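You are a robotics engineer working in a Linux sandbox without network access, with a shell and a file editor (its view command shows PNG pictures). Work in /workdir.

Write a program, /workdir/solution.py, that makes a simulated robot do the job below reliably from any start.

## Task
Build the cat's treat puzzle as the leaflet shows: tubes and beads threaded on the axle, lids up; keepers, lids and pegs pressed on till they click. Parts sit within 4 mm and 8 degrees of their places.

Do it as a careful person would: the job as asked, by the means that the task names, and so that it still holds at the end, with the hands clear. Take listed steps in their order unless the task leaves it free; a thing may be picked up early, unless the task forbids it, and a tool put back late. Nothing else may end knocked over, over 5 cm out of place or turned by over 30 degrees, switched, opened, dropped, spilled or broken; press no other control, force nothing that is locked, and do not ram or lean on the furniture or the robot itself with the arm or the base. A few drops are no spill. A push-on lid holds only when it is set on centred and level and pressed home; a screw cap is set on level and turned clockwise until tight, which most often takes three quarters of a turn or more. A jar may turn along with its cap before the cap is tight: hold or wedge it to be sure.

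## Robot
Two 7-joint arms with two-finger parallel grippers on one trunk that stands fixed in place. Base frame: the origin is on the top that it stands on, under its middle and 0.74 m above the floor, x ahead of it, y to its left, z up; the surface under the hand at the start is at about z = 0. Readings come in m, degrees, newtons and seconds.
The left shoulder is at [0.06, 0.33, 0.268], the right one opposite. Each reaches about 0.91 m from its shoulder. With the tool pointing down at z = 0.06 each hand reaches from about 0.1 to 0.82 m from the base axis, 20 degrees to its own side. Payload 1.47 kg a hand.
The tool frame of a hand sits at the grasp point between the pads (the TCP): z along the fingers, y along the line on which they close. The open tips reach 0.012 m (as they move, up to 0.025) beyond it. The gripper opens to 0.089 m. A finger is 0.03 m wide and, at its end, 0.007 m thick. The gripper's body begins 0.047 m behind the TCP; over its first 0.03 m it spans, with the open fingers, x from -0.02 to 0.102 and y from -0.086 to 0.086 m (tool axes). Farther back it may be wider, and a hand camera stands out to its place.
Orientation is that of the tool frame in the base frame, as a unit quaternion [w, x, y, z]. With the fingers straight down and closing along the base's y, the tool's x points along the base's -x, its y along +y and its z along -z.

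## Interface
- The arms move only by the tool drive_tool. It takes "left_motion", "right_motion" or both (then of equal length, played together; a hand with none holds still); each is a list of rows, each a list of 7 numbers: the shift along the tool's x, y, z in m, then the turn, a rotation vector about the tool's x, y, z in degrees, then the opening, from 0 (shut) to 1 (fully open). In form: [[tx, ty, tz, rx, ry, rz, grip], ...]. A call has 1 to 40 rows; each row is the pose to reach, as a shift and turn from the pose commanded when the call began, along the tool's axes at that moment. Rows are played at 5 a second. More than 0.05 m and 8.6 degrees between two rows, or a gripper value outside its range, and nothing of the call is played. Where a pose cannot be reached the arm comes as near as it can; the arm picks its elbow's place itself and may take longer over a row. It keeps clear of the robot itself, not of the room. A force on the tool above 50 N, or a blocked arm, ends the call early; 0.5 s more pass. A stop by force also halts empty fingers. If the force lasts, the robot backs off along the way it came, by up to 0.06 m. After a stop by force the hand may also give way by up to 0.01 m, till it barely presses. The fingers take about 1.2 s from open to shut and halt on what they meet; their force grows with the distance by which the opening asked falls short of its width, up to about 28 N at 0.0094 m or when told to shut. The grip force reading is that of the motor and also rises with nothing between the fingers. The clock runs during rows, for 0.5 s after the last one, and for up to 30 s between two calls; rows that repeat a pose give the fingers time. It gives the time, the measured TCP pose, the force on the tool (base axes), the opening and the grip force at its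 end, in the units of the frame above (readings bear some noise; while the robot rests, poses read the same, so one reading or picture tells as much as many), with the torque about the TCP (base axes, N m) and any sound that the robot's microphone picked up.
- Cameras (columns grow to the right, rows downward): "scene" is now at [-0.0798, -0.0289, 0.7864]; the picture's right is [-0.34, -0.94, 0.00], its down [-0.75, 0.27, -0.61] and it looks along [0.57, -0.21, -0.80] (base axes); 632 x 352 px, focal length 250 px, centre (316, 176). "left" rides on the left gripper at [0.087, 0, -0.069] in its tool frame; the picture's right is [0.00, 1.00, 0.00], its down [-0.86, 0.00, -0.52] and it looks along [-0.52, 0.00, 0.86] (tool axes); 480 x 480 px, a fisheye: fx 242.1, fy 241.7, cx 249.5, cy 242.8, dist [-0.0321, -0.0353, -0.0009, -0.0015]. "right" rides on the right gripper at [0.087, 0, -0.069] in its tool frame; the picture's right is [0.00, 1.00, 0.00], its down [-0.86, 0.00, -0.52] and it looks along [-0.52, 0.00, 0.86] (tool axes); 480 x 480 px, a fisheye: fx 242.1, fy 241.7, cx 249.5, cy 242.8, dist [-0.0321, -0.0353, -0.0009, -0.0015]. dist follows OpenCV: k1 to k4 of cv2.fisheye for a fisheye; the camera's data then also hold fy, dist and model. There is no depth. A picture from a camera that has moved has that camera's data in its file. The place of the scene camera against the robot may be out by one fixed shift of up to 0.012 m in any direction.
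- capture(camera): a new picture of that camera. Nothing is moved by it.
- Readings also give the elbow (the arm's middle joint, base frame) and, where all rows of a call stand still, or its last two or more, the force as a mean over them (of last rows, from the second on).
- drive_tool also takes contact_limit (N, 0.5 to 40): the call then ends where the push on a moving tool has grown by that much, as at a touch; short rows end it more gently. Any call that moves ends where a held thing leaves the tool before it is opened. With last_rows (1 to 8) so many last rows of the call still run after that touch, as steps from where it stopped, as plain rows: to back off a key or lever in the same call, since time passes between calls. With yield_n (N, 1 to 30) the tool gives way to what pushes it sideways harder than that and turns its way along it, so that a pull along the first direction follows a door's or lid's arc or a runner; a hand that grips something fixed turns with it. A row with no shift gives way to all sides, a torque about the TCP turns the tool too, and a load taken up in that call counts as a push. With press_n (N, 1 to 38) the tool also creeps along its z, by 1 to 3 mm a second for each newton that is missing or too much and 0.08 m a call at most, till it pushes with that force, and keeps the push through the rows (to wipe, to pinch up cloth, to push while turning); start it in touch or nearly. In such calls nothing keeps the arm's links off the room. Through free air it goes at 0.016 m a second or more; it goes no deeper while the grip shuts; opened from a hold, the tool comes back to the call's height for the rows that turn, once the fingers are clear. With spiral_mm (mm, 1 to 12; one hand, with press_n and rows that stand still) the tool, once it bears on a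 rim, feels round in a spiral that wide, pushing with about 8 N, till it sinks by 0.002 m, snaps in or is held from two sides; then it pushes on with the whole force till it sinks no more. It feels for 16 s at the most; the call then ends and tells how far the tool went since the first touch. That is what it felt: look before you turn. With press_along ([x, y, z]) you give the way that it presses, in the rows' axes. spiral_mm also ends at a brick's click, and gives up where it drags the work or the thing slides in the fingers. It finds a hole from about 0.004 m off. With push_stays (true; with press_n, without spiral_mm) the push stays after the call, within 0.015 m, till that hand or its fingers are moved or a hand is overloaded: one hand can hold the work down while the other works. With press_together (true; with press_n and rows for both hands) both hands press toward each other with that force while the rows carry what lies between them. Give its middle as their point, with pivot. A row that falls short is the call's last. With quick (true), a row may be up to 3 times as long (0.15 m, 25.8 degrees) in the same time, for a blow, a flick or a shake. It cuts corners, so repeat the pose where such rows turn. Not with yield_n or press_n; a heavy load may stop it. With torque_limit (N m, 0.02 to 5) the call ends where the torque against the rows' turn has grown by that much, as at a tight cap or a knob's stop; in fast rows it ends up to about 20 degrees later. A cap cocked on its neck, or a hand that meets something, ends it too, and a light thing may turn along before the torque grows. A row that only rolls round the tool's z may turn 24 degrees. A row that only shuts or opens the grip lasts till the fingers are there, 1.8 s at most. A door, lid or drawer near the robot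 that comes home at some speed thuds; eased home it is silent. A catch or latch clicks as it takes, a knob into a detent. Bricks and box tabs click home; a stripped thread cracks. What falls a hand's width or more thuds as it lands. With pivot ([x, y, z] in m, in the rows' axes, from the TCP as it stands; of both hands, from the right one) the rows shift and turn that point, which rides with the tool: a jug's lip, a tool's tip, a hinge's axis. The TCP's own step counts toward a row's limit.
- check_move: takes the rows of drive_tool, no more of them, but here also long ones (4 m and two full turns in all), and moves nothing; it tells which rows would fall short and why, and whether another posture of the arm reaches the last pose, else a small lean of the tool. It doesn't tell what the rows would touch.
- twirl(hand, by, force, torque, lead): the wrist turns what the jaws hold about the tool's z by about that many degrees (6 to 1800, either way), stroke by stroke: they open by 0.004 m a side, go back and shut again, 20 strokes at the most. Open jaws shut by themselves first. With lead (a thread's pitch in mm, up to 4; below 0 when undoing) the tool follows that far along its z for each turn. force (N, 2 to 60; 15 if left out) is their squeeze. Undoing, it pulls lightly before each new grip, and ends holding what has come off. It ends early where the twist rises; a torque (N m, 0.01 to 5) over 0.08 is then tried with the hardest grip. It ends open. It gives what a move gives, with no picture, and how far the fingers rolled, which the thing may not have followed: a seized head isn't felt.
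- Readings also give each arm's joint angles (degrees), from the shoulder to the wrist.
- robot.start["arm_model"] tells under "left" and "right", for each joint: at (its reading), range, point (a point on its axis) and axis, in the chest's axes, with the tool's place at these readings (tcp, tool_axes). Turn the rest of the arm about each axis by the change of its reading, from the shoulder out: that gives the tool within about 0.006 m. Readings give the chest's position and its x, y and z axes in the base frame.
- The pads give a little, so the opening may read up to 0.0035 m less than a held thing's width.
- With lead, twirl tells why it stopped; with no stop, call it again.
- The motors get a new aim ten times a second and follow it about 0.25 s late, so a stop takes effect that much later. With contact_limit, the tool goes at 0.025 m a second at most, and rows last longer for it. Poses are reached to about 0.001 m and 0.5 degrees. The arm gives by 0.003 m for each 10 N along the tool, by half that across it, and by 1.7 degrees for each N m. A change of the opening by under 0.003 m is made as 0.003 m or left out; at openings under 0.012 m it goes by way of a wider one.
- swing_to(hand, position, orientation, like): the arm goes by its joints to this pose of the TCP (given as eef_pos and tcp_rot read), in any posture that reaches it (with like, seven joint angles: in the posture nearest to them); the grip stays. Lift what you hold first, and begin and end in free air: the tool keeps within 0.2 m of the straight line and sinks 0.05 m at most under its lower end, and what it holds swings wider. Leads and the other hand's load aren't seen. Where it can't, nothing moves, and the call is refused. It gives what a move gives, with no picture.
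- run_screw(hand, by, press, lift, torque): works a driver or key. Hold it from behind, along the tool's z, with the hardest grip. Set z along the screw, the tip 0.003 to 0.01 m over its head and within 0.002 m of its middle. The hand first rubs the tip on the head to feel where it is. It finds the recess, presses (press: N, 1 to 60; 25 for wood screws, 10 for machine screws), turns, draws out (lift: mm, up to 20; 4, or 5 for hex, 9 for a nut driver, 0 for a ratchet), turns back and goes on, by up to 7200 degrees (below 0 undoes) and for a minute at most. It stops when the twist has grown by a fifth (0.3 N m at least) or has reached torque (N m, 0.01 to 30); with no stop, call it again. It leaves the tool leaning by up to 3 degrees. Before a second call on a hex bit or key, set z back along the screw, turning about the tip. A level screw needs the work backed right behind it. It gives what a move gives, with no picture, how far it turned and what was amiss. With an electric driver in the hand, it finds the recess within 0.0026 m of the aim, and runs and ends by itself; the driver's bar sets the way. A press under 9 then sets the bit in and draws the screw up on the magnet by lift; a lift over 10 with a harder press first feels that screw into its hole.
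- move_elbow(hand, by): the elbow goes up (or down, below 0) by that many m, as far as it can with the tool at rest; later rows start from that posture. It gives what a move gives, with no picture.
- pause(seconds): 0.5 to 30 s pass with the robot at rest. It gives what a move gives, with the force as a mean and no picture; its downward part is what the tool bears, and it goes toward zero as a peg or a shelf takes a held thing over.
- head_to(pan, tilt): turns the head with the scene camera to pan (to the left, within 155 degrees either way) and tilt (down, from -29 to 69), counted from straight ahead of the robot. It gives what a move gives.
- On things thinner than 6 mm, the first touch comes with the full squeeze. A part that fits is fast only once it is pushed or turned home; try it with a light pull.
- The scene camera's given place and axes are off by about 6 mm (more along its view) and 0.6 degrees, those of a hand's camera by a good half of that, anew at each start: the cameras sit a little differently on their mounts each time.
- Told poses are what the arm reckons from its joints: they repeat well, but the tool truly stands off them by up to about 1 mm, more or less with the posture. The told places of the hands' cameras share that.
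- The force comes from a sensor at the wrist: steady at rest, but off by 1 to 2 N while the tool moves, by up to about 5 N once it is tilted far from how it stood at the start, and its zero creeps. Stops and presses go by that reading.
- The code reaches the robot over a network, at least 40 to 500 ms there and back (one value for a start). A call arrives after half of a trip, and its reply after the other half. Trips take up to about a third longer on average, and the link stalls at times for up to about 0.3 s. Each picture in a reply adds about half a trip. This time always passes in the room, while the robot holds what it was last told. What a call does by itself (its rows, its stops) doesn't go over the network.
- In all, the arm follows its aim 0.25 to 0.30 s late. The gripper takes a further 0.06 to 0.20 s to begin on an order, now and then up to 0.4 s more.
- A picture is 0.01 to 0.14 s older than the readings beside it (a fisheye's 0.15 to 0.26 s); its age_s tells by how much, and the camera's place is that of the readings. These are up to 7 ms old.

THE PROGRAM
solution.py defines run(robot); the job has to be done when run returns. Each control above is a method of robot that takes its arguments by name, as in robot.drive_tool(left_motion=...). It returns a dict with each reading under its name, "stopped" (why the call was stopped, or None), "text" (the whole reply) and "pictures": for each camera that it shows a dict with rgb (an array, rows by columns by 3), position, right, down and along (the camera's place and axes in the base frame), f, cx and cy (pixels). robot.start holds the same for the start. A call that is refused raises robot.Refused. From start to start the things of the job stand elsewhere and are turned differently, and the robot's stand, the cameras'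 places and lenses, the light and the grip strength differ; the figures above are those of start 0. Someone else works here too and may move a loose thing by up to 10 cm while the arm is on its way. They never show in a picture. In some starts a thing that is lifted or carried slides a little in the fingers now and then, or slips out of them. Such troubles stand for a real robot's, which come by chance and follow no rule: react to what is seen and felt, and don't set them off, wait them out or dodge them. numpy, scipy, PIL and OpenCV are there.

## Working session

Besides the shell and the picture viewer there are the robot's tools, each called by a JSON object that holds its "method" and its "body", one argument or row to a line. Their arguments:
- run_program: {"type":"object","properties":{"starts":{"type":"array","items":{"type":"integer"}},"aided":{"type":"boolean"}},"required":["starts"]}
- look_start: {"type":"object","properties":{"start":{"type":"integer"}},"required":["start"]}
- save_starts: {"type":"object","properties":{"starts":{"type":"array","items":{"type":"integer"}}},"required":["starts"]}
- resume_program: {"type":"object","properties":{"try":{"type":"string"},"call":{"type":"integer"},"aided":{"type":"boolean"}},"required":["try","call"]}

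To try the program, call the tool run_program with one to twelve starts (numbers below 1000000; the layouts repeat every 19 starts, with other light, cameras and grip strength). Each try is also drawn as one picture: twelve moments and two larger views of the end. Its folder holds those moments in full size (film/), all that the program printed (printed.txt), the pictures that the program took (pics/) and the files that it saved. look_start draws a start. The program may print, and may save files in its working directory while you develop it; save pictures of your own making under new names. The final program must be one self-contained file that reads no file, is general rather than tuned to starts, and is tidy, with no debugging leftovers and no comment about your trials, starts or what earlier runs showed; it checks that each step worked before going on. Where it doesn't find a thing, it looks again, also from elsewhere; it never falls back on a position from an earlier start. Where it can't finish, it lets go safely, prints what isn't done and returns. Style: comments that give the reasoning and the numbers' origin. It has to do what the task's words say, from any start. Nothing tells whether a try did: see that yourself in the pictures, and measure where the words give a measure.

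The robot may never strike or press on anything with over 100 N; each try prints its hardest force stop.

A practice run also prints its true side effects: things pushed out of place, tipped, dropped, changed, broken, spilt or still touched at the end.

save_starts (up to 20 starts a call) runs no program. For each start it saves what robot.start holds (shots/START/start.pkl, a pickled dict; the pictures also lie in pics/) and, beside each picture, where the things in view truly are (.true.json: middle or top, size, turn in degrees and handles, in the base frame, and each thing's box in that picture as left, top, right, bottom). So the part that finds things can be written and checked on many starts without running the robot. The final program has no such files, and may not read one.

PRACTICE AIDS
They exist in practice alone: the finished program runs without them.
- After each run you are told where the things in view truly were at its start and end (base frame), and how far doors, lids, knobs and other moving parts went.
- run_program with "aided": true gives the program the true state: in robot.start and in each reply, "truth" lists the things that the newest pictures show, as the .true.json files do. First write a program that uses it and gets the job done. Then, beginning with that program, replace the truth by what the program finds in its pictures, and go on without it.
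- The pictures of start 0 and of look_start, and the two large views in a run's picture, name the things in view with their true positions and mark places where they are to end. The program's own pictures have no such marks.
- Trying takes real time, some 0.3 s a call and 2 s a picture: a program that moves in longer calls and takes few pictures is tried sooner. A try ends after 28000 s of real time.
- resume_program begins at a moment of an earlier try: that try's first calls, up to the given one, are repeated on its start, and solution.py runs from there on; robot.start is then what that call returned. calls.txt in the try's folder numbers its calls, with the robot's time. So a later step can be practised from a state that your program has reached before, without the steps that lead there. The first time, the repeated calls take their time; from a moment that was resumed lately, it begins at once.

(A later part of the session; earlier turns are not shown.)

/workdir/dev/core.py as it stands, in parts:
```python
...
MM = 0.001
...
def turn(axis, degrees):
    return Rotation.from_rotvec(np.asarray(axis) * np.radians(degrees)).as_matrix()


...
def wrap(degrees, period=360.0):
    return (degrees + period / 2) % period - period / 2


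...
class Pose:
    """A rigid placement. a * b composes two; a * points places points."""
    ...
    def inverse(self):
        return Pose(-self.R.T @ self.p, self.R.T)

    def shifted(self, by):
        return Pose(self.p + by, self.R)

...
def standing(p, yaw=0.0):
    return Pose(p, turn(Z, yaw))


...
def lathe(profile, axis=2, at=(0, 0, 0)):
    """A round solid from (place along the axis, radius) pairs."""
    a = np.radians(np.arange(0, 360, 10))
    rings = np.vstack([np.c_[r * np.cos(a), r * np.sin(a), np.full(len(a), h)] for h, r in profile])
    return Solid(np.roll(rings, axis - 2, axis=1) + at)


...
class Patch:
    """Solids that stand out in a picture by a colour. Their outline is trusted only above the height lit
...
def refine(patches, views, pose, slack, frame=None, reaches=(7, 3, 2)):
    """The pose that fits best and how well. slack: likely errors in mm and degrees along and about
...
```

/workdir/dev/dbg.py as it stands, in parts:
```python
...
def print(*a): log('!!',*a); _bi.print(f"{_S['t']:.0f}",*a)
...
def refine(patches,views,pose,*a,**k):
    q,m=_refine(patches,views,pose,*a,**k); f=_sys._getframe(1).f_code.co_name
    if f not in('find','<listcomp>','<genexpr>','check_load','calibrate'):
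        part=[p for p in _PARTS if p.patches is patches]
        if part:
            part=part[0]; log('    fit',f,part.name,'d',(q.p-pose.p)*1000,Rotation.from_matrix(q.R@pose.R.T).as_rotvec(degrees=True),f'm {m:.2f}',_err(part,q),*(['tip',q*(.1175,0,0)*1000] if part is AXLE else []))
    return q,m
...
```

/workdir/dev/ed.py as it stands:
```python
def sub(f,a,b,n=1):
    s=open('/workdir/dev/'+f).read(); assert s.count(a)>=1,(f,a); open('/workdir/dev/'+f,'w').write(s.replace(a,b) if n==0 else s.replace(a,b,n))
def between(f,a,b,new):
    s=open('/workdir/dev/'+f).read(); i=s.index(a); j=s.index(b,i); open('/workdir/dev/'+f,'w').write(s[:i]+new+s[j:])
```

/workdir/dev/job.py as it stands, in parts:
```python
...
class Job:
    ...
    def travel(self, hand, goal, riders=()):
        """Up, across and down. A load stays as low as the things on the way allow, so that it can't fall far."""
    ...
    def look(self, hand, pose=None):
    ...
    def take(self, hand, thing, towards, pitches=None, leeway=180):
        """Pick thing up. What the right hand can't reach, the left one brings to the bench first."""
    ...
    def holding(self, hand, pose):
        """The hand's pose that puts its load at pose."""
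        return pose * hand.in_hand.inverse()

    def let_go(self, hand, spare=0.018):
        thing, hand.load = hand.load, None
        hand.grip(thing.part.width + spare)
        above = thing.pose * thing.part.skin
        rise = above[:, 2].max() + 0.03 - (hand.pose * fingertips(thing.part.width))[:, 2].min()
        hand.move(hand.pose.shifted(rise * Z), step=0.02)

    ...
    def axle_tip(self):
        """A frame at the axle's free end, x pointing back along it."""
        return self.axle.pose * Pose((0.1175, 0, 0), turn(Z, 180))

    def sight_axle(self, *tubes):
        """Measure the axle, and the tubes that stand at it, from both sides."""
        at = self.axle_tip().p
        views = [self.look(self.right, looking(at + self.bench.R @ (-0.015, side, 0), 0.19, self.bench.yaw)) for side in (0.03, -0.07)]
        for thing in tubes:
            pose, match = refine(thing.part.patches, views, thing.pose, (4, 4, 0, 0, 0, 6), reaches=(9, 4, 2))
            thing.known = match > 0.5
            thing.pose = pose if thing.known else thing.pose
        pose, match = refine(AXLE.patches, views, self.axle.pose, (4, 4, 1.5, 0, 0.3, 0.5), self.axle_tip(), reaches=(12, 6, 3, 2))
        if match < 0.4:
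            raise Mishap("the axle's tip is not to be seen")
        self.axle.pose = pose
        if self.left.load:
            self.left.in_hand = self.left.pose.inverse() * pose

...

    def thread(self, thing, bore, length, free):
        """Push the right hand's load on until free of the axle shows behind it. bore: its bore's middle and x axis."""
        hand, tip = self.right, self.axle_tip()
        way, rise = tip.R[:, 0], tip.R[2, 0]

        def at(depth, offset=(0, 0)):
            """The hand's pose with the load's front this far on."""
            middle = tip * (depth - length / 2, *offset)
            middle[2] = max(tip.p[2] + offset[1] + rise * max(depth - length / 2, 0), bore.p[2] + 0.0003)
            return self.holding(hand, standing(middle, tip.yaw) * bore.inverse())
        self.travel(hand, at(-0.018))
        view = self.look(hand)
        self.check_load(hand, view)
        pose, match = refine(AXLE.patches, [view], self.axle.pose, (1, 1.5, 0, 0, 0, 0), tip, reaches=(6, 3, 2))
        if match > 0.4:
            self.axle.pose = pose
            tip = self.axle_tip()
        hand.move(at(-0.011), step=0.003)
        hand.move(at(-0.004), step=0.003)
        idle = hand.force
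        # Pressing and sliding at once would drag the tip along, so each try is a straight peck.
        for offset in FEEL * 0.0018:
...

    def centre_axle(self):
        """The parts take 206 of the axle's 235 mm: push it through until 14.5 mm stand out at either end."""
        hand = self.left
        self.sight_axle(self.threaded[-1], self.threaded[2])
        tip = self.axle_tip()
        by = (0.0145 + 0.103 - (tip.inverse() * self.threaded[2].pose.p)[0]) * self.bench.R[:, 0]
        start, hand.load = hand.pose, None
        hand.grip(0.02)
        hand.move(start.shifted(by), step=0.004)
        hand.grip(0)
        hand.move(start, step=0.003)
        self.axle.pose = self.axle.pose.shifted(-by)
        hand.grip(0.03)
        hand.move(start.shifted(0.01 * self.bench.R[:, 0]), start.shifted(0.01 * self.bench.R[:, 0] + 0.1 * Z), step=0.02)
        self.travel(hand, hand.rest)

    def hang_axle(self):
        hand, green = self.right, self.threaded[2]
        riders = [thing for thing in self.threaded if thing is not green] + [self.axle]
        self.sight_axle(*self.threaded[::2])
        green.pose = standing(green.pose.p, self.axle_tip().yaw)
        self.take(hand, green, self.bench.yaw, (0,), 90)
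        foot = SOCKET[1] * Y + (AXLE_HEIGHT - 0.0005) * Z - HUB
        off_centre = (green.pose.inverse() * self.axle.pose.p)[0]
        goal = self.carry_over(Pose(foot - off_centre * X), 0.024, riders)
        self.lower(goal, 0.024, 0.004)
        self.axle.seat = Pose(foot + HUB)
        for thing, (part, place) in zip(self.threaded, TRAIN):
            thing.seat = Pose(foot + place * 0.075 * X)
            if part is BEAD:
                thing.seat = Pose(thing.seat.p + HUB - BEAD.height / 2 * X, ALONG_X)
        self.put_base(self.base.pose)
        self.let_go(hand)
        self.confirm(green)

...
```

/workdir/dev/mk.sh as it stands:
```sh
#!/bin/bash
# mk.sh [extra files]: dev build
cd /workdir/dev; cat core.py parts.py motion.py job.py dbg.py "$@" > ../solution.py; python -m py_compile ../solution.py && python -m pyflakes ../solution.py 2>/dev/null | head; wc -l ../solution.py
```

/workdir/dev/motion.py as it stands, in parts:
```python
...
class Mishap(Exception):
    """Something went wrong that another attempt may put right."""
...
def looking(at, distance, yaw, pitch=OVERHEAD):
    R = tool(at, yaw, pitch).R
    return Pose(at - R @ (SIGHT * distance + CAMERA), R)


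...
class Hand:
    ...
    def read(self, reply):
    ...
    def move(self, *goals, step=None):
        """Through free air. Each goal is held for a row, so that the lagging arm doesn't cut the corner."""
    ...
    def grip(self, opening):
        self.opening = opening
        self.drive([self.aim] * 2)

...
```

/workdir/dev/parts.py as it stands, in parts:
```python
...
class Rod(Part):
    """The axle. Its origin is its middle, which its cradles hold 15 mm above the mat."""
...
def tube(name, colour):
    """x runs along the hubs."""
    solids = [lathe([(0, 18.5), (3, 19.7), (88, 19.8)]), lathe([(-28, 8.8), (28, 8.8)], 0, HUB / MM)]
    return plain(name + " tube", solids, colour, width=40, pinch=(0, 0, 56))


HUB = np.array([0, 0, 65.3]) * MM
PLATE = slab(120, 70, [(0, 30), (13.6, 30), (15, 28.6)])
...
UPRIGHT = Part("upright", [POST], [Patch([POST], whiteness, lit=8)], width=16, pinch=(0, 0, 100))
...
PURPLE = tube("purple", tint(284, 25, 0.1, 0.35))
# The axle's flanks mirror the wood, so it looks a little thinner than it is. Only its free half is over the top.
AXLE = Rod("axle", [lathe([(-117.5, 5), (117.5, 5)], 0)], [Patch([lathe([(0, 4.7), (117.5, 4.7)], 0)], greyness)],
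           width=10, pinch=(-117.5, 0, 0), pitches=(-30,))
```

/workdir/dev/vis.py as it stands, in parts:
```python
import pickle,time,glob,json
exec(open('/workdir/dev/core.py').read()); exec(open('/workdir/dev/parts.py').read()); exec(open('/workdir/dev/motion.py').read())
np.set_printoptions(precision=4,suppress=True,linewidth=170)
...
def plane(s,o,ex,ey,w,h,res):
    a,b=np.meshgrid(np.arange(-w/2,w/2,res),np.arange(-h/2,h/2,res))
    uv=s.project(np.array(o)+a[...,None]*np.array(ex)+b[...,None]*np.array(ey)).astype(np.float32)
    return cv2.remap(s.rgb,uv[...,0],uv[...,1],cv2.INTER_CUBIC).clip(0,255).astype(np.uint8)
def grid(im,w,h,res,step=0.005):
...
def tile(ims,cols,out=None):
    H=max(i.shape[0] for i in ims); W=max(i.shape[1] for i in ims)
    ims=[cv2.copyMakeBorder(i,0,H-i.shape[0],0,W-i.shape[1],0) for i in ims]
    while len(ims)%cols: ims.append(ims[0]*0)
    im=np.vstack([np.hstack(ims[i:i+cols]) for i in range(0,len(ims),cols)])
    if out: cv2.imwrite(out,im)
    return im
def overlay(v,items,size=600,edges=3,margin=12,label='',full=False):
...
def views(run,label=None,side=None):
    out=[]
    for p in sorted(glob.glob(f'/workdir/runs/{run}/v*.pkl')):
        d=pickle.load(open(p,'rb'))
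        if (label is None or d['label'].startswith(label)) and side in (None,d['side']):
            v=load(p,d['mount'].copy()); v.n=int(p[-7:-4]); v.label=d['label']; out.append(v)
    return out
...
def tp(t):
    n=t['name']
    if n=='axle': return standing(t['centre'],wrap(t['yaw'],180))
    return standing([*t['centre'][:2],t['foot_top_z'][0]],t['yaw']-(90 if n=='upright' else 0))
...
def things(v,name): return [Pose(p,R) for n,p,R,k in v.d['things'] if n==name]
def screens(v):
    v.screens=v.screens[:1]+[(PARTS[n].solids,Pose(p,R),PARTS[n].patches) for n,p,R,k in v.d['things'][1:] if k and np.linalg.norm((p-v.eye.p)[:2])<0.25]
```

```bash
cd /workdir/runs; grep -v steer 013_start9/log.txt | sed -n '/STEP 9/,$p' | cut -c1-230; grep steer 013_start9/log.txt | tail -14 | cut -c1-200
```

```text
   232 c110 STEP 9 present_axle
   239 c113   pic 29 l approach<take<present_axle
   239 c113       truth purple treat tube [0.339, 0.14, 0.044] yaw 102.0 tilt 0
   239 c113     rod m 1.34 true z [0.018, 0.028] vs truth [23.6 -3.6  0.   0.8]
   243 c116   pic 30 l approach<take<present_axle
   243 c116     rod m 1.39 true z [0.018, 0.028] vs truth [11.8 -2.1  0.   0.5]
   247 c119   pic 31 l approach<take<present_axle
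   247 c119     rod m 1.42 true z [0.018, 0.028] vs truth [ 3.5 -1.   0.   0.5]
   251 c122   pic 32 l approach<take<present_axle
   251 c122     rod m 1.42 true z [0.018, 0.028] vs truth [ 3.5 -1.   0.   0.5]
   255 c124     touch close_on<take<present_ short -0.0 [427.9  57.   38.5] F [-0.3 -0.5  0.7]
   256 c125     grip 0.000 w 0.0097 F [-0.2 -0.6  0.5] J [ 49  14 -15 140 -90  10 116]
   266 c128    move_elbow left 0.2247607430783915 [  -9.  -18.  -35.  161.   20.   52. -136.]
   273 c131   pic 33 r sight_axle<present_axle
   273 c131       truth axle [0.309, 0.31, 0.067] yaw -80.0 tilt 0
   273 c131       truth maze peg [0.513, -0.452, 0.03] yaw 92.0 tilt 0
   273 c131       truth cat puzzle board [0.554, 0.137, 0.012] yaw 82.0 tilt 0
   277 c134   pic 34 r sight_axle<present_axle
   277 c134     fit sight_axle axle d [-1.4  6.7  0.1] [ 0.3  0.  -0.5] m 0.59 true z [0.061, 0.073] vs truth [-0.4  3.6  0.3 -0.9] tip [327.1 196.6  67.5]
   279 c135 STEP 10 thread_tube purple tube 
   283 c138   pic 35 r sight_axle<thread_tube
   283 c138       truth axle [0.31, 0.303, 0.068] yaw -79.0 tilt 1
   287 c141   pic 36 r sight_axle<thread_tube
   287 c141     fit sight_axle purple tube d [ 0.1 -0.4  0. ] [0.  0.  1.7] m 0.75 vs truth [-0.6  0.6  0.  -0.3]
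   287 c141     fit sight_axle axle d [-0.2 -0.3 -1. ] [ 0.2  0.  -0. ] m 0.57 true z [0.061, 0.074] vs truth [-1.1  2.9 -0.5 -0.8] tip [329.6 190.3  68.1]
   292 c144   pic 37 r approach<take<thread_tube
   292 c144     fit check purple tube d [-0.  -0.1  0. ] [0.  0.  0.2] m 0.99 vs truth [-0.6  0.5  0.  -0. ]
   297 c146     touch close_on<take<thread_t short -0.0 [338.1 140.5  56. ] F [ 0.7 -0.1 -0.3]
   299 c147     grip 0.000 w 0.04 F [ 0.6 -0.3 -0.1] J [ 57  23   1 122  35  24 -75]
   303 c151   pic 38 r thread<thread_tube
   303 c151       truth purple treat tube [0.338, 0.144, 0.047] yaw 100.0 tilt 0
   303 c151     load purple tube slid [0. 0. 0.] refit [ 0.  -3.1 -8.8] m 0.45 vs truth [ 0.1  0.6 -0.3  0.5]
   303 c151     fit thread axle d [ 1.2 -1.2  0. ] [ 0. -0. -0.] m 0.88 true z [0.061, 0.074] vs truth [ 0.   1.7 -0.5 -0.8] tip [330.8 189.1  68.1]
   334 c171     grip 0.052 w 0.0515 F [ 0.7 -0.5 -0.4] J [ 67  36  -3 100  27  29 -57]
   336 c172 STEP 11 thread_bead
   340 c175   pic 39 r sight_axle<thread_bead
   340 c175       truth purple treat tube [0.317, 0.262, 0.045] yaw 101.0 tilt 1
   344 c178   pic 40 r sight_axle<thread_bead
   344 c178     fit sight_axle purple tube d [-0.8  1.1  0. ] [0.  0.  0.9] m 0.75 vs truth [-0.1  0.5 -1.   0.1]
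   344 c178     fit sight_axle axle d [-1.   1.  -0.9] [0.2 0.  0. ] m 0.50 true z [0.061, 0.071] vs truth [-1.   2.8  0.6 -0.8] tip [329.9 190.1  66.9]
   352 c181   pic 41 r approach<take<thread_bead
   352 c181     fit check bead d [-0.2 -0.6  0. ] [0. 0. 0.] m 1.00 vs truth [-0.4 -0.1 -0.5  0. ]
   356 c183     touch close_on<take<thread_b short -0.1 [ 629.8 -575.    37.7] F [ 1.3  0.9 -1. ]
   357 c184     grip 0.000 w 0.0189 F [ 1.3  0.8 -0.9] J [   8   40  -37  113  116   34 -118]
   369 c187   pic 42 r thread<thread_bead
   369 c187       truth spacer bead [0.335, 0.163, 0.067] yaw 10.0 tilt 90
   369 c187     load bead slid [0. 0. 0.] refit [ 0.  -0.7  0. ] m 0.95 vs truth [ 0.1 -0.2 -0.1  0. ]
   369 c187     fit thread axle d [-0.  0.  0.] [0. 0. 0.] m 0.00 true z [0.06, 0.071] vs truth [-1.   2.8  0.6 -0.8] tip [329.9 190.1  66.9]
   388 c200     grip 0.030 w 0.0308 F [ 0.6 -1.   0.1] J [ 57  27   2 117  90  27  57]
   390 c201 STEP 12 thread_tube green tube 
   398 c204   pic 43 r approach<take<bring<stand_ready<thread_tube
   398 c204       truth spacer bead [0.324, 0.225, 0.065] yaw 11.0 tilt 90
   398 c204     fit check green tube d [0.6 0.4 0. ] [0.  0.  4.3] m 1.00 vs truth [-0.6  0.5  0.   4.4]
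   404 c206     touch close_on<take<bring<st short 0.2 [452.9 135.5  64.2] F [ 0.1 -0.3 -0.2]
   405 c207     grip 0.000 w 0.0396 F [ 0.2 -0.5 -0.2] J [ 51  37  -1  92   0  50 -37]
   412 c209    STOP stopped in row 16 (right hand): the force on the tool changed by as mu None drive<touch<set_down<bring<stand_ready<thread_tube
   412 c209     touch set_down<bring<stand_r short 4.0 [337.7 142.1  56.5] F [ 0.4 -0.2 -0.1]
   414 c210     grip 0.058 w 0.0584 F [ 0.3 -0.4 -0.2] J [ 55  28   5 110  -3  42 -38]
   420 c214   pic 44 r sight_axle<thread_tube
   420 c214       truth axle [0.31, 0.303, 0.065] yaw -79.0 tilt 0
   420 c214       truth green treat tube [0.338, 0.142, 0.044] yaw 96.0 tilt 0
   424 c217   pic 45 r sight_axle<thread_tube
   424 c217     fit sight_axle green tube d [-0.3 -0.2  0. ] [ 0.   0.  -4.1] m 0.97 vs truth [-0.4 -0.   0.  -0.1]
   424 c217     fit sight_axle axle d [0.4 0.1 0.5] [ 0.   0.  -0.2] m 0.62 true z [0.06, 0.071] vs truth [-0.6  2.8  2.1 -0.9] tip [330.  190.1  67.3]
   428 c220   pic 46 r approach<take<thread_tube
   428 c220     fit check green tube d [0.5 0.1 0. ] [0.  0.  0.2] m 1.00 vs truth [0.1 0.  0.  0.1]
   434 c222     touch close_on<take<thread_t short 0.7 [338.3 140.9  56.7] F [ 0.4 -0.2 -0.5]
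   435 c223     grip 0.000 w 0.04 F [ 0.5 -0.6  0. ] J [ 50  22   8 124  28  20 -64]
   440 c227   pic 47 r thread<thread_tube
   440 c227       truth green treat tube [0.338, 0.144, 0.046] yaw 100.0 tilt 0
   440 c227       truth purple treat tube [0.317, 0.265, 0.044] yaw 101.0 tilt 0
   440 c227     load green tube slid [0. 0. 0.] refit [-0.1 -0.7 -0.5] m 0.73 vs truth [ 0.1  0.9 -0.3  0.2]
   440 c227     fit thread axle d [ 1.  -0.5  0. ] [ 0. -0.  0.] m 0.53 true z [0.059, 0.071] vs truth [ 0.4  2.3  2.1 -0.9] tip [331.  189.6  67.3]
   471 c247     grip 0.052 w 0.0515 F [ 0.6 -0.7 -0.6] J [ 60  36   6 101  18  27 -52]
   473 c248 STEP 13 thread_bead
   477 c251   pic 48 r sight_axle<thread_bead
   477 c251       truth green treat tube [0.318, 0.261, 0.044] yaw 101.0 tilt 0
   477 c251       truth purple treat tube [0.304, 0.335, 0.044] yaw 101.0 tilt 0
   477 c251       truth spacer bead [0.311, 0.298, 0.064] yaw 11.0 tilt 90
   481 c254   pic 49 r sight_axle<thread_bead
   481 c254     fit sight_axle green tube d [0.1 0.8 0. ] [0. 0. 0.] m 0.98 vs truth [-0.5  0.8  0.  -0.9]
   481 c254     fit sight_axle axle d [-1.1  0.7 -2.7] [-0.  -0.   0.3] m 0.68 true z [0.059, 0.071] vs truth [-0.6  3.1 -0.6 -0.6] tip [330.5 190.5  64.7]
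   489 c257   pic 50 r approach<take<thread_bead
   489 c257     fit check bead d [-0.7 -0.6  0. ] [0. 0. 0.] m 0.94 vs truth [-0.8 -0.2 -0.5  0. ]
   493 c259     touch close_on<take<thread_b short -0.3 [ 631.8 -634.7   37.5] F [ 0.5  0.5 -1.1]
   494 c260     grip 0.000 w 0.0189 F [ 0.5  0.6 -1.2] J [  -6   41  -28  106  108   34 -118]
   508 c264   pic 51 r thread<thread_bead
   508 c264       truth spacer bead [0.337, 0.164, 0.065] yaw 10.0 tilt 90
   508 c264     load bead slid [0. 0. 0.] refit [ 0.1 -0.7 -0.1] m 0.81 vs truth [-0.4 -0.3  0.2  0. ]
   508 c264     fit thread axle d [-0.  0.  0.] [ 0. -0. -0.] m 0.00 true z [0.059, 0.071] vs truth [-0.6  3.1 -0.6 -0.6] tip [330.5 190.5  64.7]
   529 c277     grip 0.030 w 0.0308 F [ 0.9 -0.8  0.1] J [ 54  27   5 116  90  27  56]
   531 c278 STEP 14 advance_axle
   534 c279 STEP 15 thread_tube orange tube 
   542 c282   pic 52 r approach<take<bring<stand_ready<thread_tube
   542 c282       truth axle [0.315, 0.271, 0.065] yaw -79.0 tilt 1
   542 c282       truth green treat tube [0.321, 0.243, 0.044] yaw 101.0 tilt 0
   542 c282       truth purple treat tube [0.307, 0.317, 0.045] yaw 101.0 tilt 1
   542 c282       truth spacer bead [0.33, 0.193, 0.063] yaw 11.0 tilt 91
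   542 c282       truth spacer bead [0.314, 0.28, 0.064] yaw 11.0 tilt 91
   542 c282     fit check orange tube d [0.1 0.8 0. ] [ 0.   0.  -4.2] m 1.00 vs truth [-0.1  0.4  0.  -4.3]
   548 c284     touch close_on<take<bring<st short -0.4 [552.  122.4  63.6] F [-0.1 -0.3 -0.3]
   549 c285     grip 0.000 w 0.0396 F [-0.1 -0.6  0. ] J [ 43  50  -1  71   1  60 -36]
   557 c287    STOP stopped in row 16 (right hand): the force on the tool changed by as mu None drive<touch<set_down<bring<stand_ready<thread_tube
   557 c287     touch set_down<bring<stand_r short 4.1 [343.5 108.8  56.1] F [-0.3 -0.7 -0.3]
   558 c288     grip 0.058 w 0.0584 F [-0.1 -0.4 -0.7] J [ 52  24   5 116  -3  40 -41]
   564 c292   pic 53 r sight_axle<thread_tube
   564 c292       truth orange treat tube [0.344, 0.108, 0.044] yaw 105.0 tilt 0
   568 c295   pic 54 r sight_axle<thread_tube
   568 c295     fit sight_axle orange tube d [-0.4 -0.1  0. ] [0.  0.  4.3] m 0.52 vs truth [-0.9  0.7  0.  -0.7]
   568 c295     fit sight_axle axle d [ 0.6 -0.1  0.9] [0.1 0.  0.1] m 0.46 true z [0.058, 0.071] vs truth [ 0.1  3.2 -0.4 -0.7] tip [336.1 157.6  64.6]
   572 c298   pic 55 r approach<take<thread_tube
   572 c298     fit check orange tube d [ 0.1 -0.   0. ] [0.  0.  0.3] m 0.82 vs truth [-0.8  0.6  0.  -0.3]
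   578 c300     touch close_on<take<thread_t short -0.0 [343. 109.  56.] F [ 0.2 -0.8 -0.1]
   580 c301     grip 0.000 w 0.04 F [ 0.1 -1.2  0.2] J [ 47  20   8 127  33  24 -79]
   584 c305   pic 56 r thread<thread_tube
   584 c305       truth orange treat tube [0.345, 0.112, 0.045] yaw 100.0 tilt 0
   584 c305     load orange tube slid [0. 0. 0.] refit [-0.3  0.5  2.9] m 0.40 vs truth [-0.3  0.6 -0.6  0.6]
   584 c305     fit thread axle d [ 0.6 -0.7 -0. ] [-0. -0. -0.] m 0.61 true z [0.058, 0.071] vs truth [ 0.7  1.5 -0.4 -0.7] tip [336.8 156.9  64.6]
   608 c320     grip 0.052 w 0.0515 F [ 0.5 -0.8 -0.5] J [ 56  28   5 116  26  23 -62]
   609 c321 STEP 16 centre_axle
   613 c324   pic 57 r sight_axle<centre_axle
   613 c324       truth orange treat tube [0.333, 0.183, 0.044] yaw 100.0 tilt 0
   613 c324       truth green treat tube [0.319, 0.257, 0.044] yaw 101.0 tilt 0
   613 c324       truth purple treat tube [0.304, 0.33, 0.045] yaw 101.0 tilt 1
   613 c324       truth spacer bead [0.325, 0.22, 0.063] yaw 11.0 tilt 90
   613 c324       truth spacer bead [0.311, 0.293, 0.064] yaw 11.0 tilt 91
   617 c327   pic 58 r sight_axle<centre_axle
   617 c327     fit sight_axle orange tube d [-1.3 -1.9  0. ] [0.  0.  0.2] m 0.54 vs truth [-0.2  0.4  0.   0.5]
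   617 c327     fit sight_axle green tube d [ 0.8 -4.5  0. ] [ 0.   0.  -0.2] m 0.91 vs truth [ 0.2  0.5  0.  -1.1]
   617 c327     fit sight_axle axle d [ 4.1  1.2 -0.2] [-0.  -0.  -0.1] m 0.07 true z [0.058, 0.071] vs truth [ 4.8  2.7 -0.6 -0.7] tip [340.7 158.1  64.4]
   617 c327 !! centre_axle: the axle's tip is not to be seen
   622 c330   pic 59 r sight_axle<centre_axle
   626 c333   pic 60 r sight_axle<centre_axle
   626 c333     fit sight_axle orange tube d [-0.3 -0.1  0. ] [ 0.   0.  -0.2] m 0.48 vs truth [-0.5  0.3  0.   0.3]
   626 c333     fit sight_axle green tube d [-0.2  0.   0. ] [ 0.   0.  -0.1] m 0.94 vs truth [ 0.   0.5  0.  -1.1]
   626 c333     fit sight_axle axle d [-0.  0.  0.] [ 0. -0. -0.] m 0.00 true z [0.058, 0.071] vs truth [ 0.7  1.5 -0.4 -0.7] tip [336.8 156.9  64.6]
   626 c333 !! centre_axle: the axle's tip is not to be seen
   630 c336   pic 61 r sight_axle<centre_axle
   634 c339   pic 62 r sight_axle<centre_axle
   634 c339     fit sight_axle orange tube d [-0.3 -0.3 -0. ] [ 0.   0.  -0.1] m 0.50 vs truth [-0.5  0.1  0.   0.5]
   634 c339     fit sight_axle green tube d [ 0.2 -0.   0. ] [ 0.   0.  -0.5] m 0.90 vs truth [ 0.2  0.5  0.  -1.6]
   634 c339     fit sight_axle axle d [-3.  11.3  0.1] [0.1 0.  0.1] m 0.18 true z [0.058, 0.071] vs truth [-2.3 12.8 -0.3 -0.6] tip [333.9 168.3  64.4]
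   634 c339 !! centre_axle: the axle's tip is not to be seen
   638 c342   pic 63 r sight_axle<centre_axle
   642 c345   pic 64 r sight_axle<centre_axle
   642 c345     fit sight_axle orange tube d [-0.  -0.1  0. ] [ 0.   0.  -0.1] m 0.50 vs truth [-0.5 -0.   0.   0.3]
   642 c345     fit sight_axle green tube d [-0.1 -0.1  0. ] [0. 0. 0.] m 0.94 vs truth [ 0.1  0.4  0.  -1.6]
   642 c345     fit sight_axle axle d [-0.  0.  0.] [ 0. -0. -0.] m 0.00 true z [0.058, 0.071] vs truth [ 0.7  1.5 -0.4 -0.7] tip [336.8 156.9  64.6]
   642 c345 !! centre_axle: the axle's tip is not to be seen
   642 c345 !! Not done: centre_axle
   648 c346 !! end 346 calls 64 pics
   526 c275      steer [327.4 205.4  70.7] lag [0.2 0.3 0.1] F [ 1.  -0.7 -0.2] M [1.  0.8 0.7] FL [ 0.9  0.1 -0.5]
   528 c276      steer [327.5 205.4  70.7] lag [-0.1  0.   0. ] F [ 1.  -0.6 -0.4] M [1.  0.7 0.7] FL [ 0.8  0.1 -0.5]
   589 c308      steer [342.  126.7  56.3] lag [0.4 0.1 0.3] F [ 0.  -0.7 -0.2] M [ 1.1 -0.1 -0.1] FL [ 0.8  0.  -0.6]
   591 c309      steer [342.  131.6  56.4] lag [-0.5  0.1  0.2] F [ 0.3 -1.6 -0.4] M [1.3 0.4 0.2] FL [ 1.   0.7 -0.2]
   592 c310      steer [341.3 134.6  56.3] lag [-0.3 -0.4  0.3] F [-0.4 -0.4 -0.3] M [ 1.1  0.1 -0.1] FL [ 1.   0.1 -0.1]
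   594 c311      steer [340.2 136.8  56.5] lag [ 0.4 -0.2  0.1] F [ 0.  -0.8 -0.5] M [ 0.9 -0.4 -0.2] FL [ 0.8  0.2 -0.1]
   595 c312      steer [339.2 144.3  56.4] lag [ 0.1 -0.3  0.2] F [ 0.1 -1.1 -0.3] M [1.4 0.2 0. ] FL [ 1.   0.1 -0.2]
   597 c313      steer [338.1 151.5  56.5] lag [-0.1 -0.2  0.1] F [ 0.  -1.1 -0.3] M [1.3 0.3 0. ] FL [ 0.9  0.3 -0.3]
   598 c314      steer [337.2 158.6  56.3] lag [-0.5 -0.   0.3] F [-0.1 -0.9 -0.5] M [ 1.3 -0.4  0. ] FL [ 1.   0.3 -0.3]
   600 c315      steer [336.  165.9  56.3] lag [-0.6 -0.   0.3] F [-0.5 -0.5 -0.3] M [ 1.3 -0.3 -0.2] FL [ 1.   0.2 -0.4]
   602 c316      steer [334.1 173.5  56.4] lag [-0.2 -0.3  0.2] F [ 0.2 -0.8 -0.5] M [ 1.7  0.2 -0.1] FL [ 0.7  0.3 -0.2]
   603 c317      steer [333.2 180.6  56.5] lag [-0.5 -0.1  0.1] F [ 0.1 -0.7 -1.1] M [1.  0.3 0.1] FL [ 1.   0.4 -0.4]
   605 c318      steer [332.7 185.9  56.3] lag [-1.3  1.9  0.3] F [ 1.1 -5.  -1.2] M [1.8 0.5 0.5] FL [-0.1  4.4 -0.6]
   606 c319      steer [333.6 185.6  56.3] lag [-0.9  0.3  0. ] F [ 0.1 -4.  -0.2] M [1.6 0.7 0.6] FL [ 0.7  3.4 -0.6]
```

View /workdir/runs/013_start9/film.png

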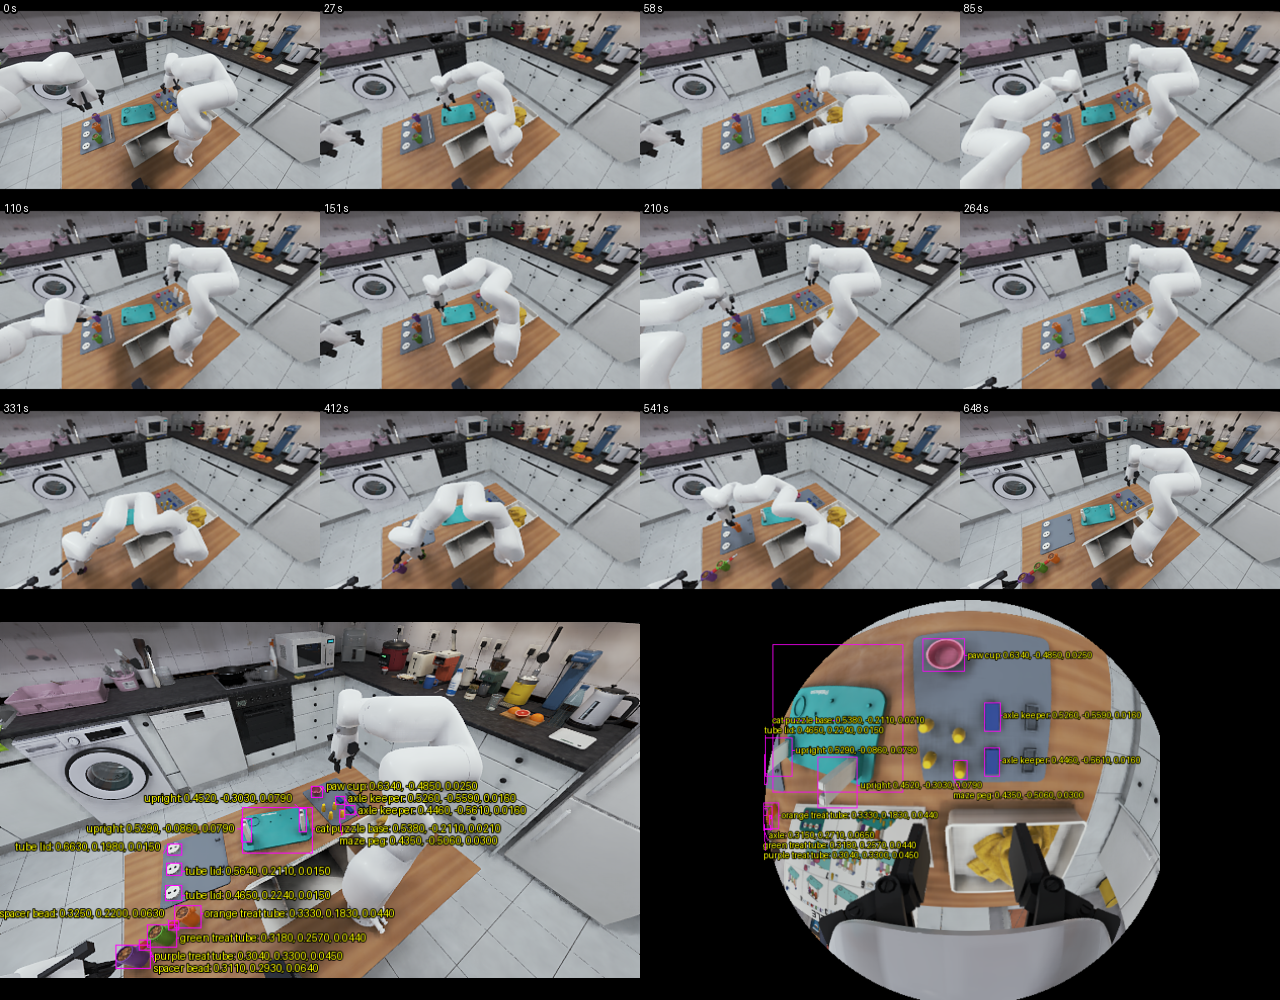

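```bash
cd /workdir/dev; cat > t30.py <<'E'
exec(open('vis.py').read())
ims=[]
for run in ['013_start9','013_start5','013_start14']:
    for v in views(run,'pocket_side')[:1]+views(run,'confirm')[:1]:
        T=[tp(t) for t in v.truth if t['name']=='upright']
        T=min(T,key=lambda t:np.linalg.norm((t.p-v.hand.p)[:2]))
        T=refine(UPRIGHT.patches,[v],T,(1,1,0,0,0,1))[0]
        im=plane(v,T*(0,0,.128),T.R[:,0],-T.R[:,1],.06,.04,.0001)
        ims.append(grid(im,.06,.04,.0001,0.002))
tile(ims,2,'/workdir/v/a.png')
E
python t30.py; grep -n "hang\|lid" e5.py | head -20
```

```text
(no output)
```

View /workdir/v/a.png

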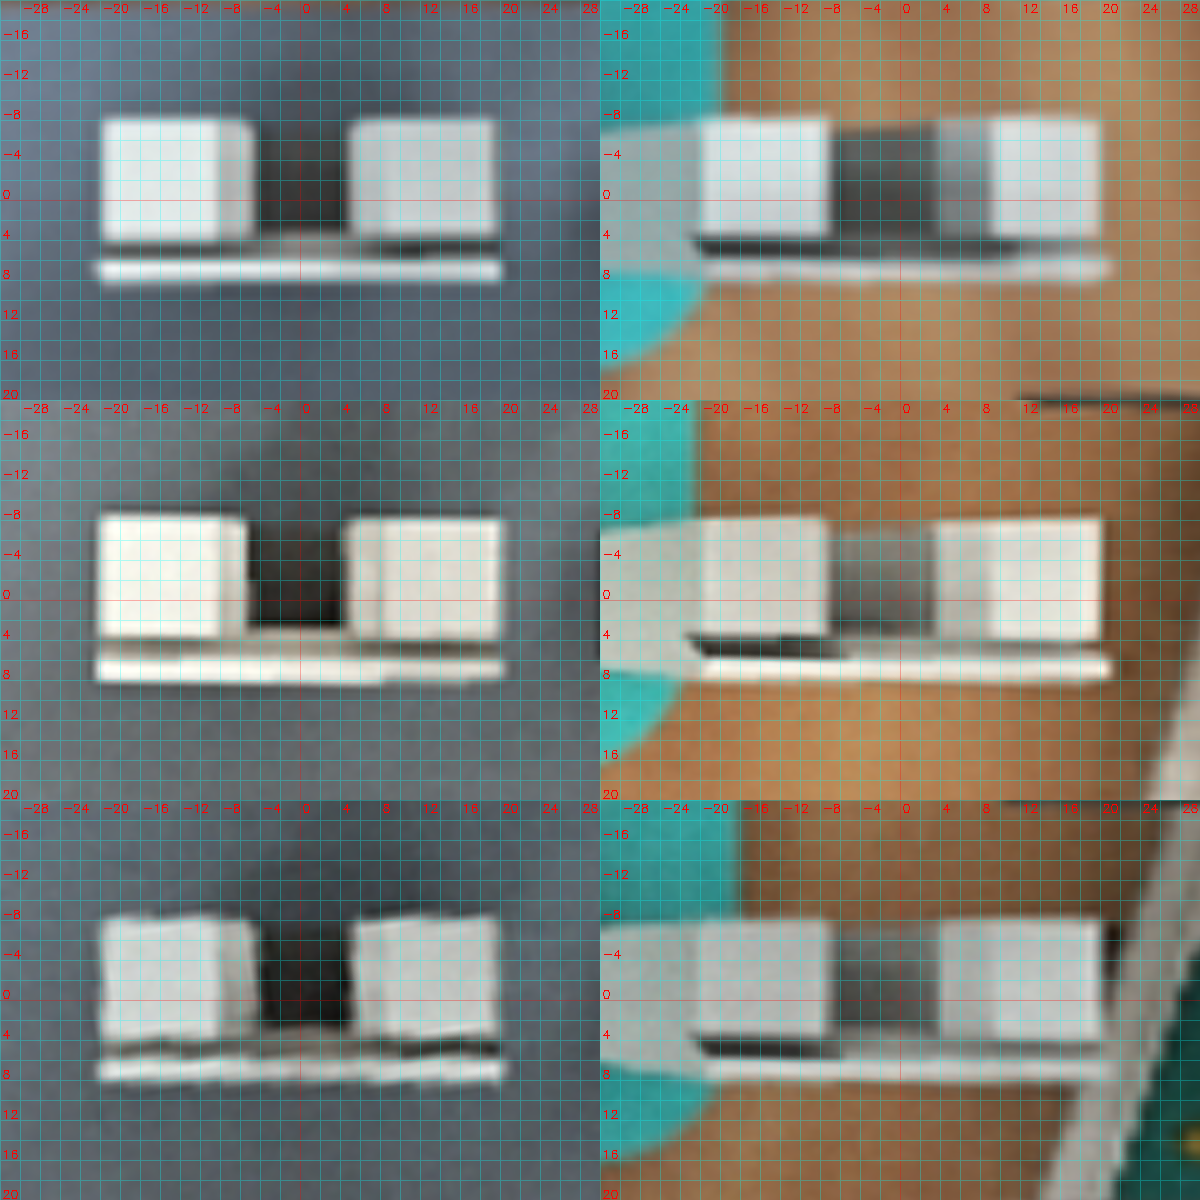

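```bash
cd /workdir/dev; cp job.py job_013.py; cat > x.py <<'E'
from ed import *
sub('parts.py','HUB = np.array([0, 0, 65.3]) * MM','HUB = np.array([0, 0, 64.4]) * MM')
between('parts.py',"# The axle's flanks mirror",'           width=10','''# The axle's flanks and ends mirror the wood, so it looks 0.7 mm thinner all round and 2 mm shorter at each end.
AXLE = Rod("axle", [lathe([(-117.5, 5), (117.5, 5)], 0)], [Patch([lathe([(x, 4.3), (x + 24, 4.3)], 0) for x in (-115.5, 91.5)], greyness)],
''')
between('job.py','    def sight_axle','    def thread(self','''    def sight(self, at, tubes):
        """Two views, from either side of the bench's line, that bring the tubes' places up to date."""
        views = [self.look(self.right, looking(at + self.bench.R @ (0, side, 0), 0.19, self.bench.yaw)) for side in (0.03, -0.07)]
        for thing in tubes:
            pose, match = refine(thing.part.patches, views, thing.pose, (4, 4, 0, 0, 0, 6), reaches=(9, 4, 2))
            thing.known = match > 0.5
            thing.pose = pose if thing.known else thing.pose
        return views

    def sight_axle(self, *tubes):
        """Measure the axle, which can only slide and swivel in the left hand's grip."""
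        tip = self.axle_tip()
        views = self.sight(tip * (-0.04, 0, 0), tubes)
        pose, match = refine(TIP, views, self.axle.pose, (4, 0.7, 0.5, 0, 0.6, 1), Pose(self.left.pose.p, tip.R), reaches=(12, 6, 3, 2))
        if match < 0.4:
            raise Mishap("the axle's tip is not to be seen")
        self.axle.pose, self.left.in_hand = pose, self.left.pose.inverse() * pose

    def present_axle(self):
        """The left hand holds the axle by its last 24 mm, just above the tubes' bores. Its tip starts 2 mm higher,
        since it droops in the grip until it rests in the first tube."""
        line = self.bench * Pose(HUB + 0.0026 * Z, turn(Y, 0.5)) * Pose((0.1175, 0, 0), turn(Z, 180))
        if not self.left.load:
            self.take(self.left, self.axle, 0, leeway=90)
            self.left.move(self.left.pose.shifted(0.03 * Z), step=0.008)
            self.travel(self.left, self.holding(self.left, line))
        self.sight_axle()
        self.left.move(self.holding(self.left, line), step=0.003)

''')
sub('job.py','refine(AXLE.patches, [view], self.axle.pose, (1, 1.5','refine(TIP, [view], self.axle.pose, (1, 1.5')
sub('job.py','''            self.axle.pose = pose
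            tip = self.axle_tip()''','''            self.axle.pose, self.left.in_hand = pose, self.left.pose.inverse() * pose
            tip = self.axle_tip()''')
between('parts.py','AXLE = Rod(','           width=10','''TIP, TAIL = ([Patch([lathe([(x, 4.3), (x + 24, 4.3)], 0)], greyness)] for x in (91.5, -115.5))
AXLE = Rod("axle", [lathe([(-117.5, 5), (117.5, 5)], 0)], TIP + TAIL,
''')
between('job.py','    def centre_axle','        self.take(hand, green','''    def centre_axle(self):
        """The parts take 206 of the axle's 235 mm. The right hand holds them back while the left one
        shifts its grip and pushes the axle on until 14.5 mm stand out at either end."""
        left, last = self.left, self.threaded[-1]
        self.take(self.right, last, self.bench.yaw, (-20,), 90)
        by = (0.0145 + 0.028 - (self.axle_tip().inverse() * last.pose.p)[0]) * self.bench.R[:, 0]
        start, left.load = left.pose, None
        left.grip(0.02)
        left.move(start.shifted(by), step=0.004)
        left.grip(0)
        left.move(start, step=0.003)
        self.axle.pose = self.axle.pose.shifted(-by)
        left.grip(0.03)
        left.move(start.shifted(0.015 * self.bench.R[:, 0]), start.shifted(0.015 * self.bench.R[:, 0] + 0.1 * Z), step=0.02)
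        self.let_go(self.right, spare=0.012)
        self.travel(left, left.rest)

    def hang_axle(self):
        hand, green = self.right, self.threaded[2]
        riders = [thing for thing in self.threaded if thing is not green] + [self.axle]
        views = self.sight(green.pose * HUB, self.threaded[::2])
        line = self.threaded[0].pose.p - self.threaded[-1].pose.p
        green.pose = standing(green.pose.p, np.degrees(np.arctan2(line[1], line[0])))
        frame = green.pose * Pose(HUB)
        self.axle.pose, match = refine(AXLE.patches, views, frame * standing((0, 0, 0), 180), (4, 0.7, 0.5, 0, 0, 0.3), frame)
''')
sub('dbg.py',"part=[p for p in _PARTS if p.patches is patches]","part=[p for p in _PARTS if patches[0] in p.patches]")
E
python x.py; ./mk.sh; cat > t31.py <<'E'
exec(open('vis.py').read())
for run in ['013_start9','013_start5','013_start14','013_start15']:
    V=views(run,'sight_axle'); print(run)
    for a,b in zip(V[::2],V[1::2]):
        screens(a); screens(b)
        T=[tp(t) for t in b.truth if t['name']=='axle'][0]; z=[t for t in b.truth if t['name']=='axle'][0]['foot_top_z']
        P=things(b,'axle')[0]; tip=P*Pose((0.1175,0,0),turn(Z,180))
        q,m=refine(TIP,[a,b],P,(4,.7,.5,0,.6,1),Pose(P*(-.1175,0,0),tip.R),reaches=(12,6,3,2))
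        print(a.n,f'{m:.2f}',(T.R.T@(q.p-T.p)*1000).round(1),round(wrap(q.yaw-T.yaw,180),1),(q*(.1175,0,0)*1000).round(1),z)
E
python t31.py
```

```text
1425 ../solution.py
013_start9
33 0.69 [-1.7 -0.2  0. ] -0.7 [327.4 194.6  67.6] [0.061, 0.073]
35 0.57 [-0.9 -0.5  0.1] -0.9 [330.1 188.2  68.8] [0.061, 0.074]
39 0.56 [-0.8  0.2  0.8] -0.9 [330.8 188.2  66.8] [0.061, 0.071]
44 0.53 [-3.  -0.3  0.5] -0.7 [330.2 190.3  64.8] [0.06, 0.071]
48 0.86 [-0.9  0.8  1.6] -0.9 [331.1 188.4  66.3] [0.059, 0.071]
53 0.57 [-2.3  0.9  0.2] -0.3 [337.2 157.   66.6] [0.058, 0.071]
57 0.00 [-1.3  1.  -0.4] -0.7 [336.8 156.9  64.6] [0.058, 0.071]
59 0.00 [-1.3  1.  -0.4] -0.7 [336.8 156.9  64.6] [0.058, 0.071]
61 0.16 [-3.6  0.6 -4.9] -0.9 [335.6 159.   55.9] [0.058, 0.071]
63 0.00 [-1.3  1.  -0.4] -0.7 [336.8 156.9  64.6] [0.058, 0.071]
013_start5
28 0.66 [-0.3 -0.2  0.5] 0.1 [332.4 194.6  70.6] [0.063, 0.074]
30 0.47 [-0.6 -0.7 -0.3] 0.4 [331.3 187.5  65.1] [0.06, 0.071]
34 0.54 [-0.  -0.  -0.2] 0.0 [331.4 187.   64.3] [0.06, 0.07]
39 0.57 [-0.9 -0.2  1.4] 0.6 [332.4 188.   66.1] [0.059, 0.07]
43 0.53 [-0.4 -0.3 -0.4] 0.3 [331.6 187.4  63.6] [0.059, 0.07]
48 0.41 [-1.3  0.2 -0.5] 0.6 [337.5 155.4  62.8] [0.057, 0.07]
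013_start14
30 0.51 [-0.5 -1.4 -1.1] -0.8 [337.4 244.3  65.8] [0.061, 0.073]
32 0.59 [-0.2 -0.   1.3] 0.3 [341.9 238.6  71.5] [0.062, 0.073]
36 0.54 [-0.  -0.9 -1.1] -0.6 [341.4 238.3  63.6] [0.059, 0.073]
41 0.65 [-0.3 -1.1 -1.3] -0.5 [341.3 238.6  63.1] [0.059, 0.072]
45 0.64 [-0.1  4.9 -2.7] -3.8 [340.6 238.4  63.2] [0.059, 0.072]
50 0.56 [-1.1  2.6 -2.8] -2.2 [347.3 207.5  63.4] [0.057, 0.073]
013_start15
30 0.50 [-0.7 -0.8  0.2] 0.1 [329.7 191.9  66.5] [0.061, 0.072]
32 0.50 [-0.7 -0.  -0. ] -0.2 [330.9 187.9  67.4] [0.062, 0.073]
36 0.58 [-0.2  0.2  0.3] -0.3 [331.  187.4  64.3] [0.058, 0.072]
41 0.61 [-0.1  0.5 -0.6] 0.3 [332.5 187.6  64.5] [0.057, 0.072]
45 0.50 [-0.1 -0.2  0.1] 0.1 [331.5 187.5  62.6] [0.058, 0.072]
50 0.38 [-1.3 -0.5 -0.8] 0.3 [337.3 156.6  62.4] [0.056, 0.073]
```

```bash
cd /workdir/dev; cat > t31.py <<'E'
exec(open('vis.py').read())
ims=[]
for run,ns in [('013_start9',(35,53)),('013_start5',(30,48)),('013_start14',(32,36)),('013_start15',(32,50))]:
    V=views(run,'sight_axle'); print(run)
    for a,b in zip(V[::2],V[1::2]):
        if a.n not in ns: continue
        screens(a); screens(b)
        T=[tp(t) for t in b.truth if t['name']=='axle'][0]; z=[t for t in b.truth if t['name']=='axle'][0]['foot_top_z']
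        P=things(b,'axle')[0]; tip=P*Pose((0.1175,0,0),turn(Z,180))
        q,m=refine(TIP,[a,b],P,(4,.7,.5,0,.6,1),Pose(P*(-.1175,0,0),tip.R),reaches=(12,6,3,2))
        ims+=[overlay(v,[(TIP[0],q)],360,2,16,f'{run[4:]} {v.n} {m:.2f}') for v in (a,b)]
tile(ims,4,'/workdir/v/a.png')
E
python t31.py
```

```text
013_start9
013_start5
013_start14
013_start15
```

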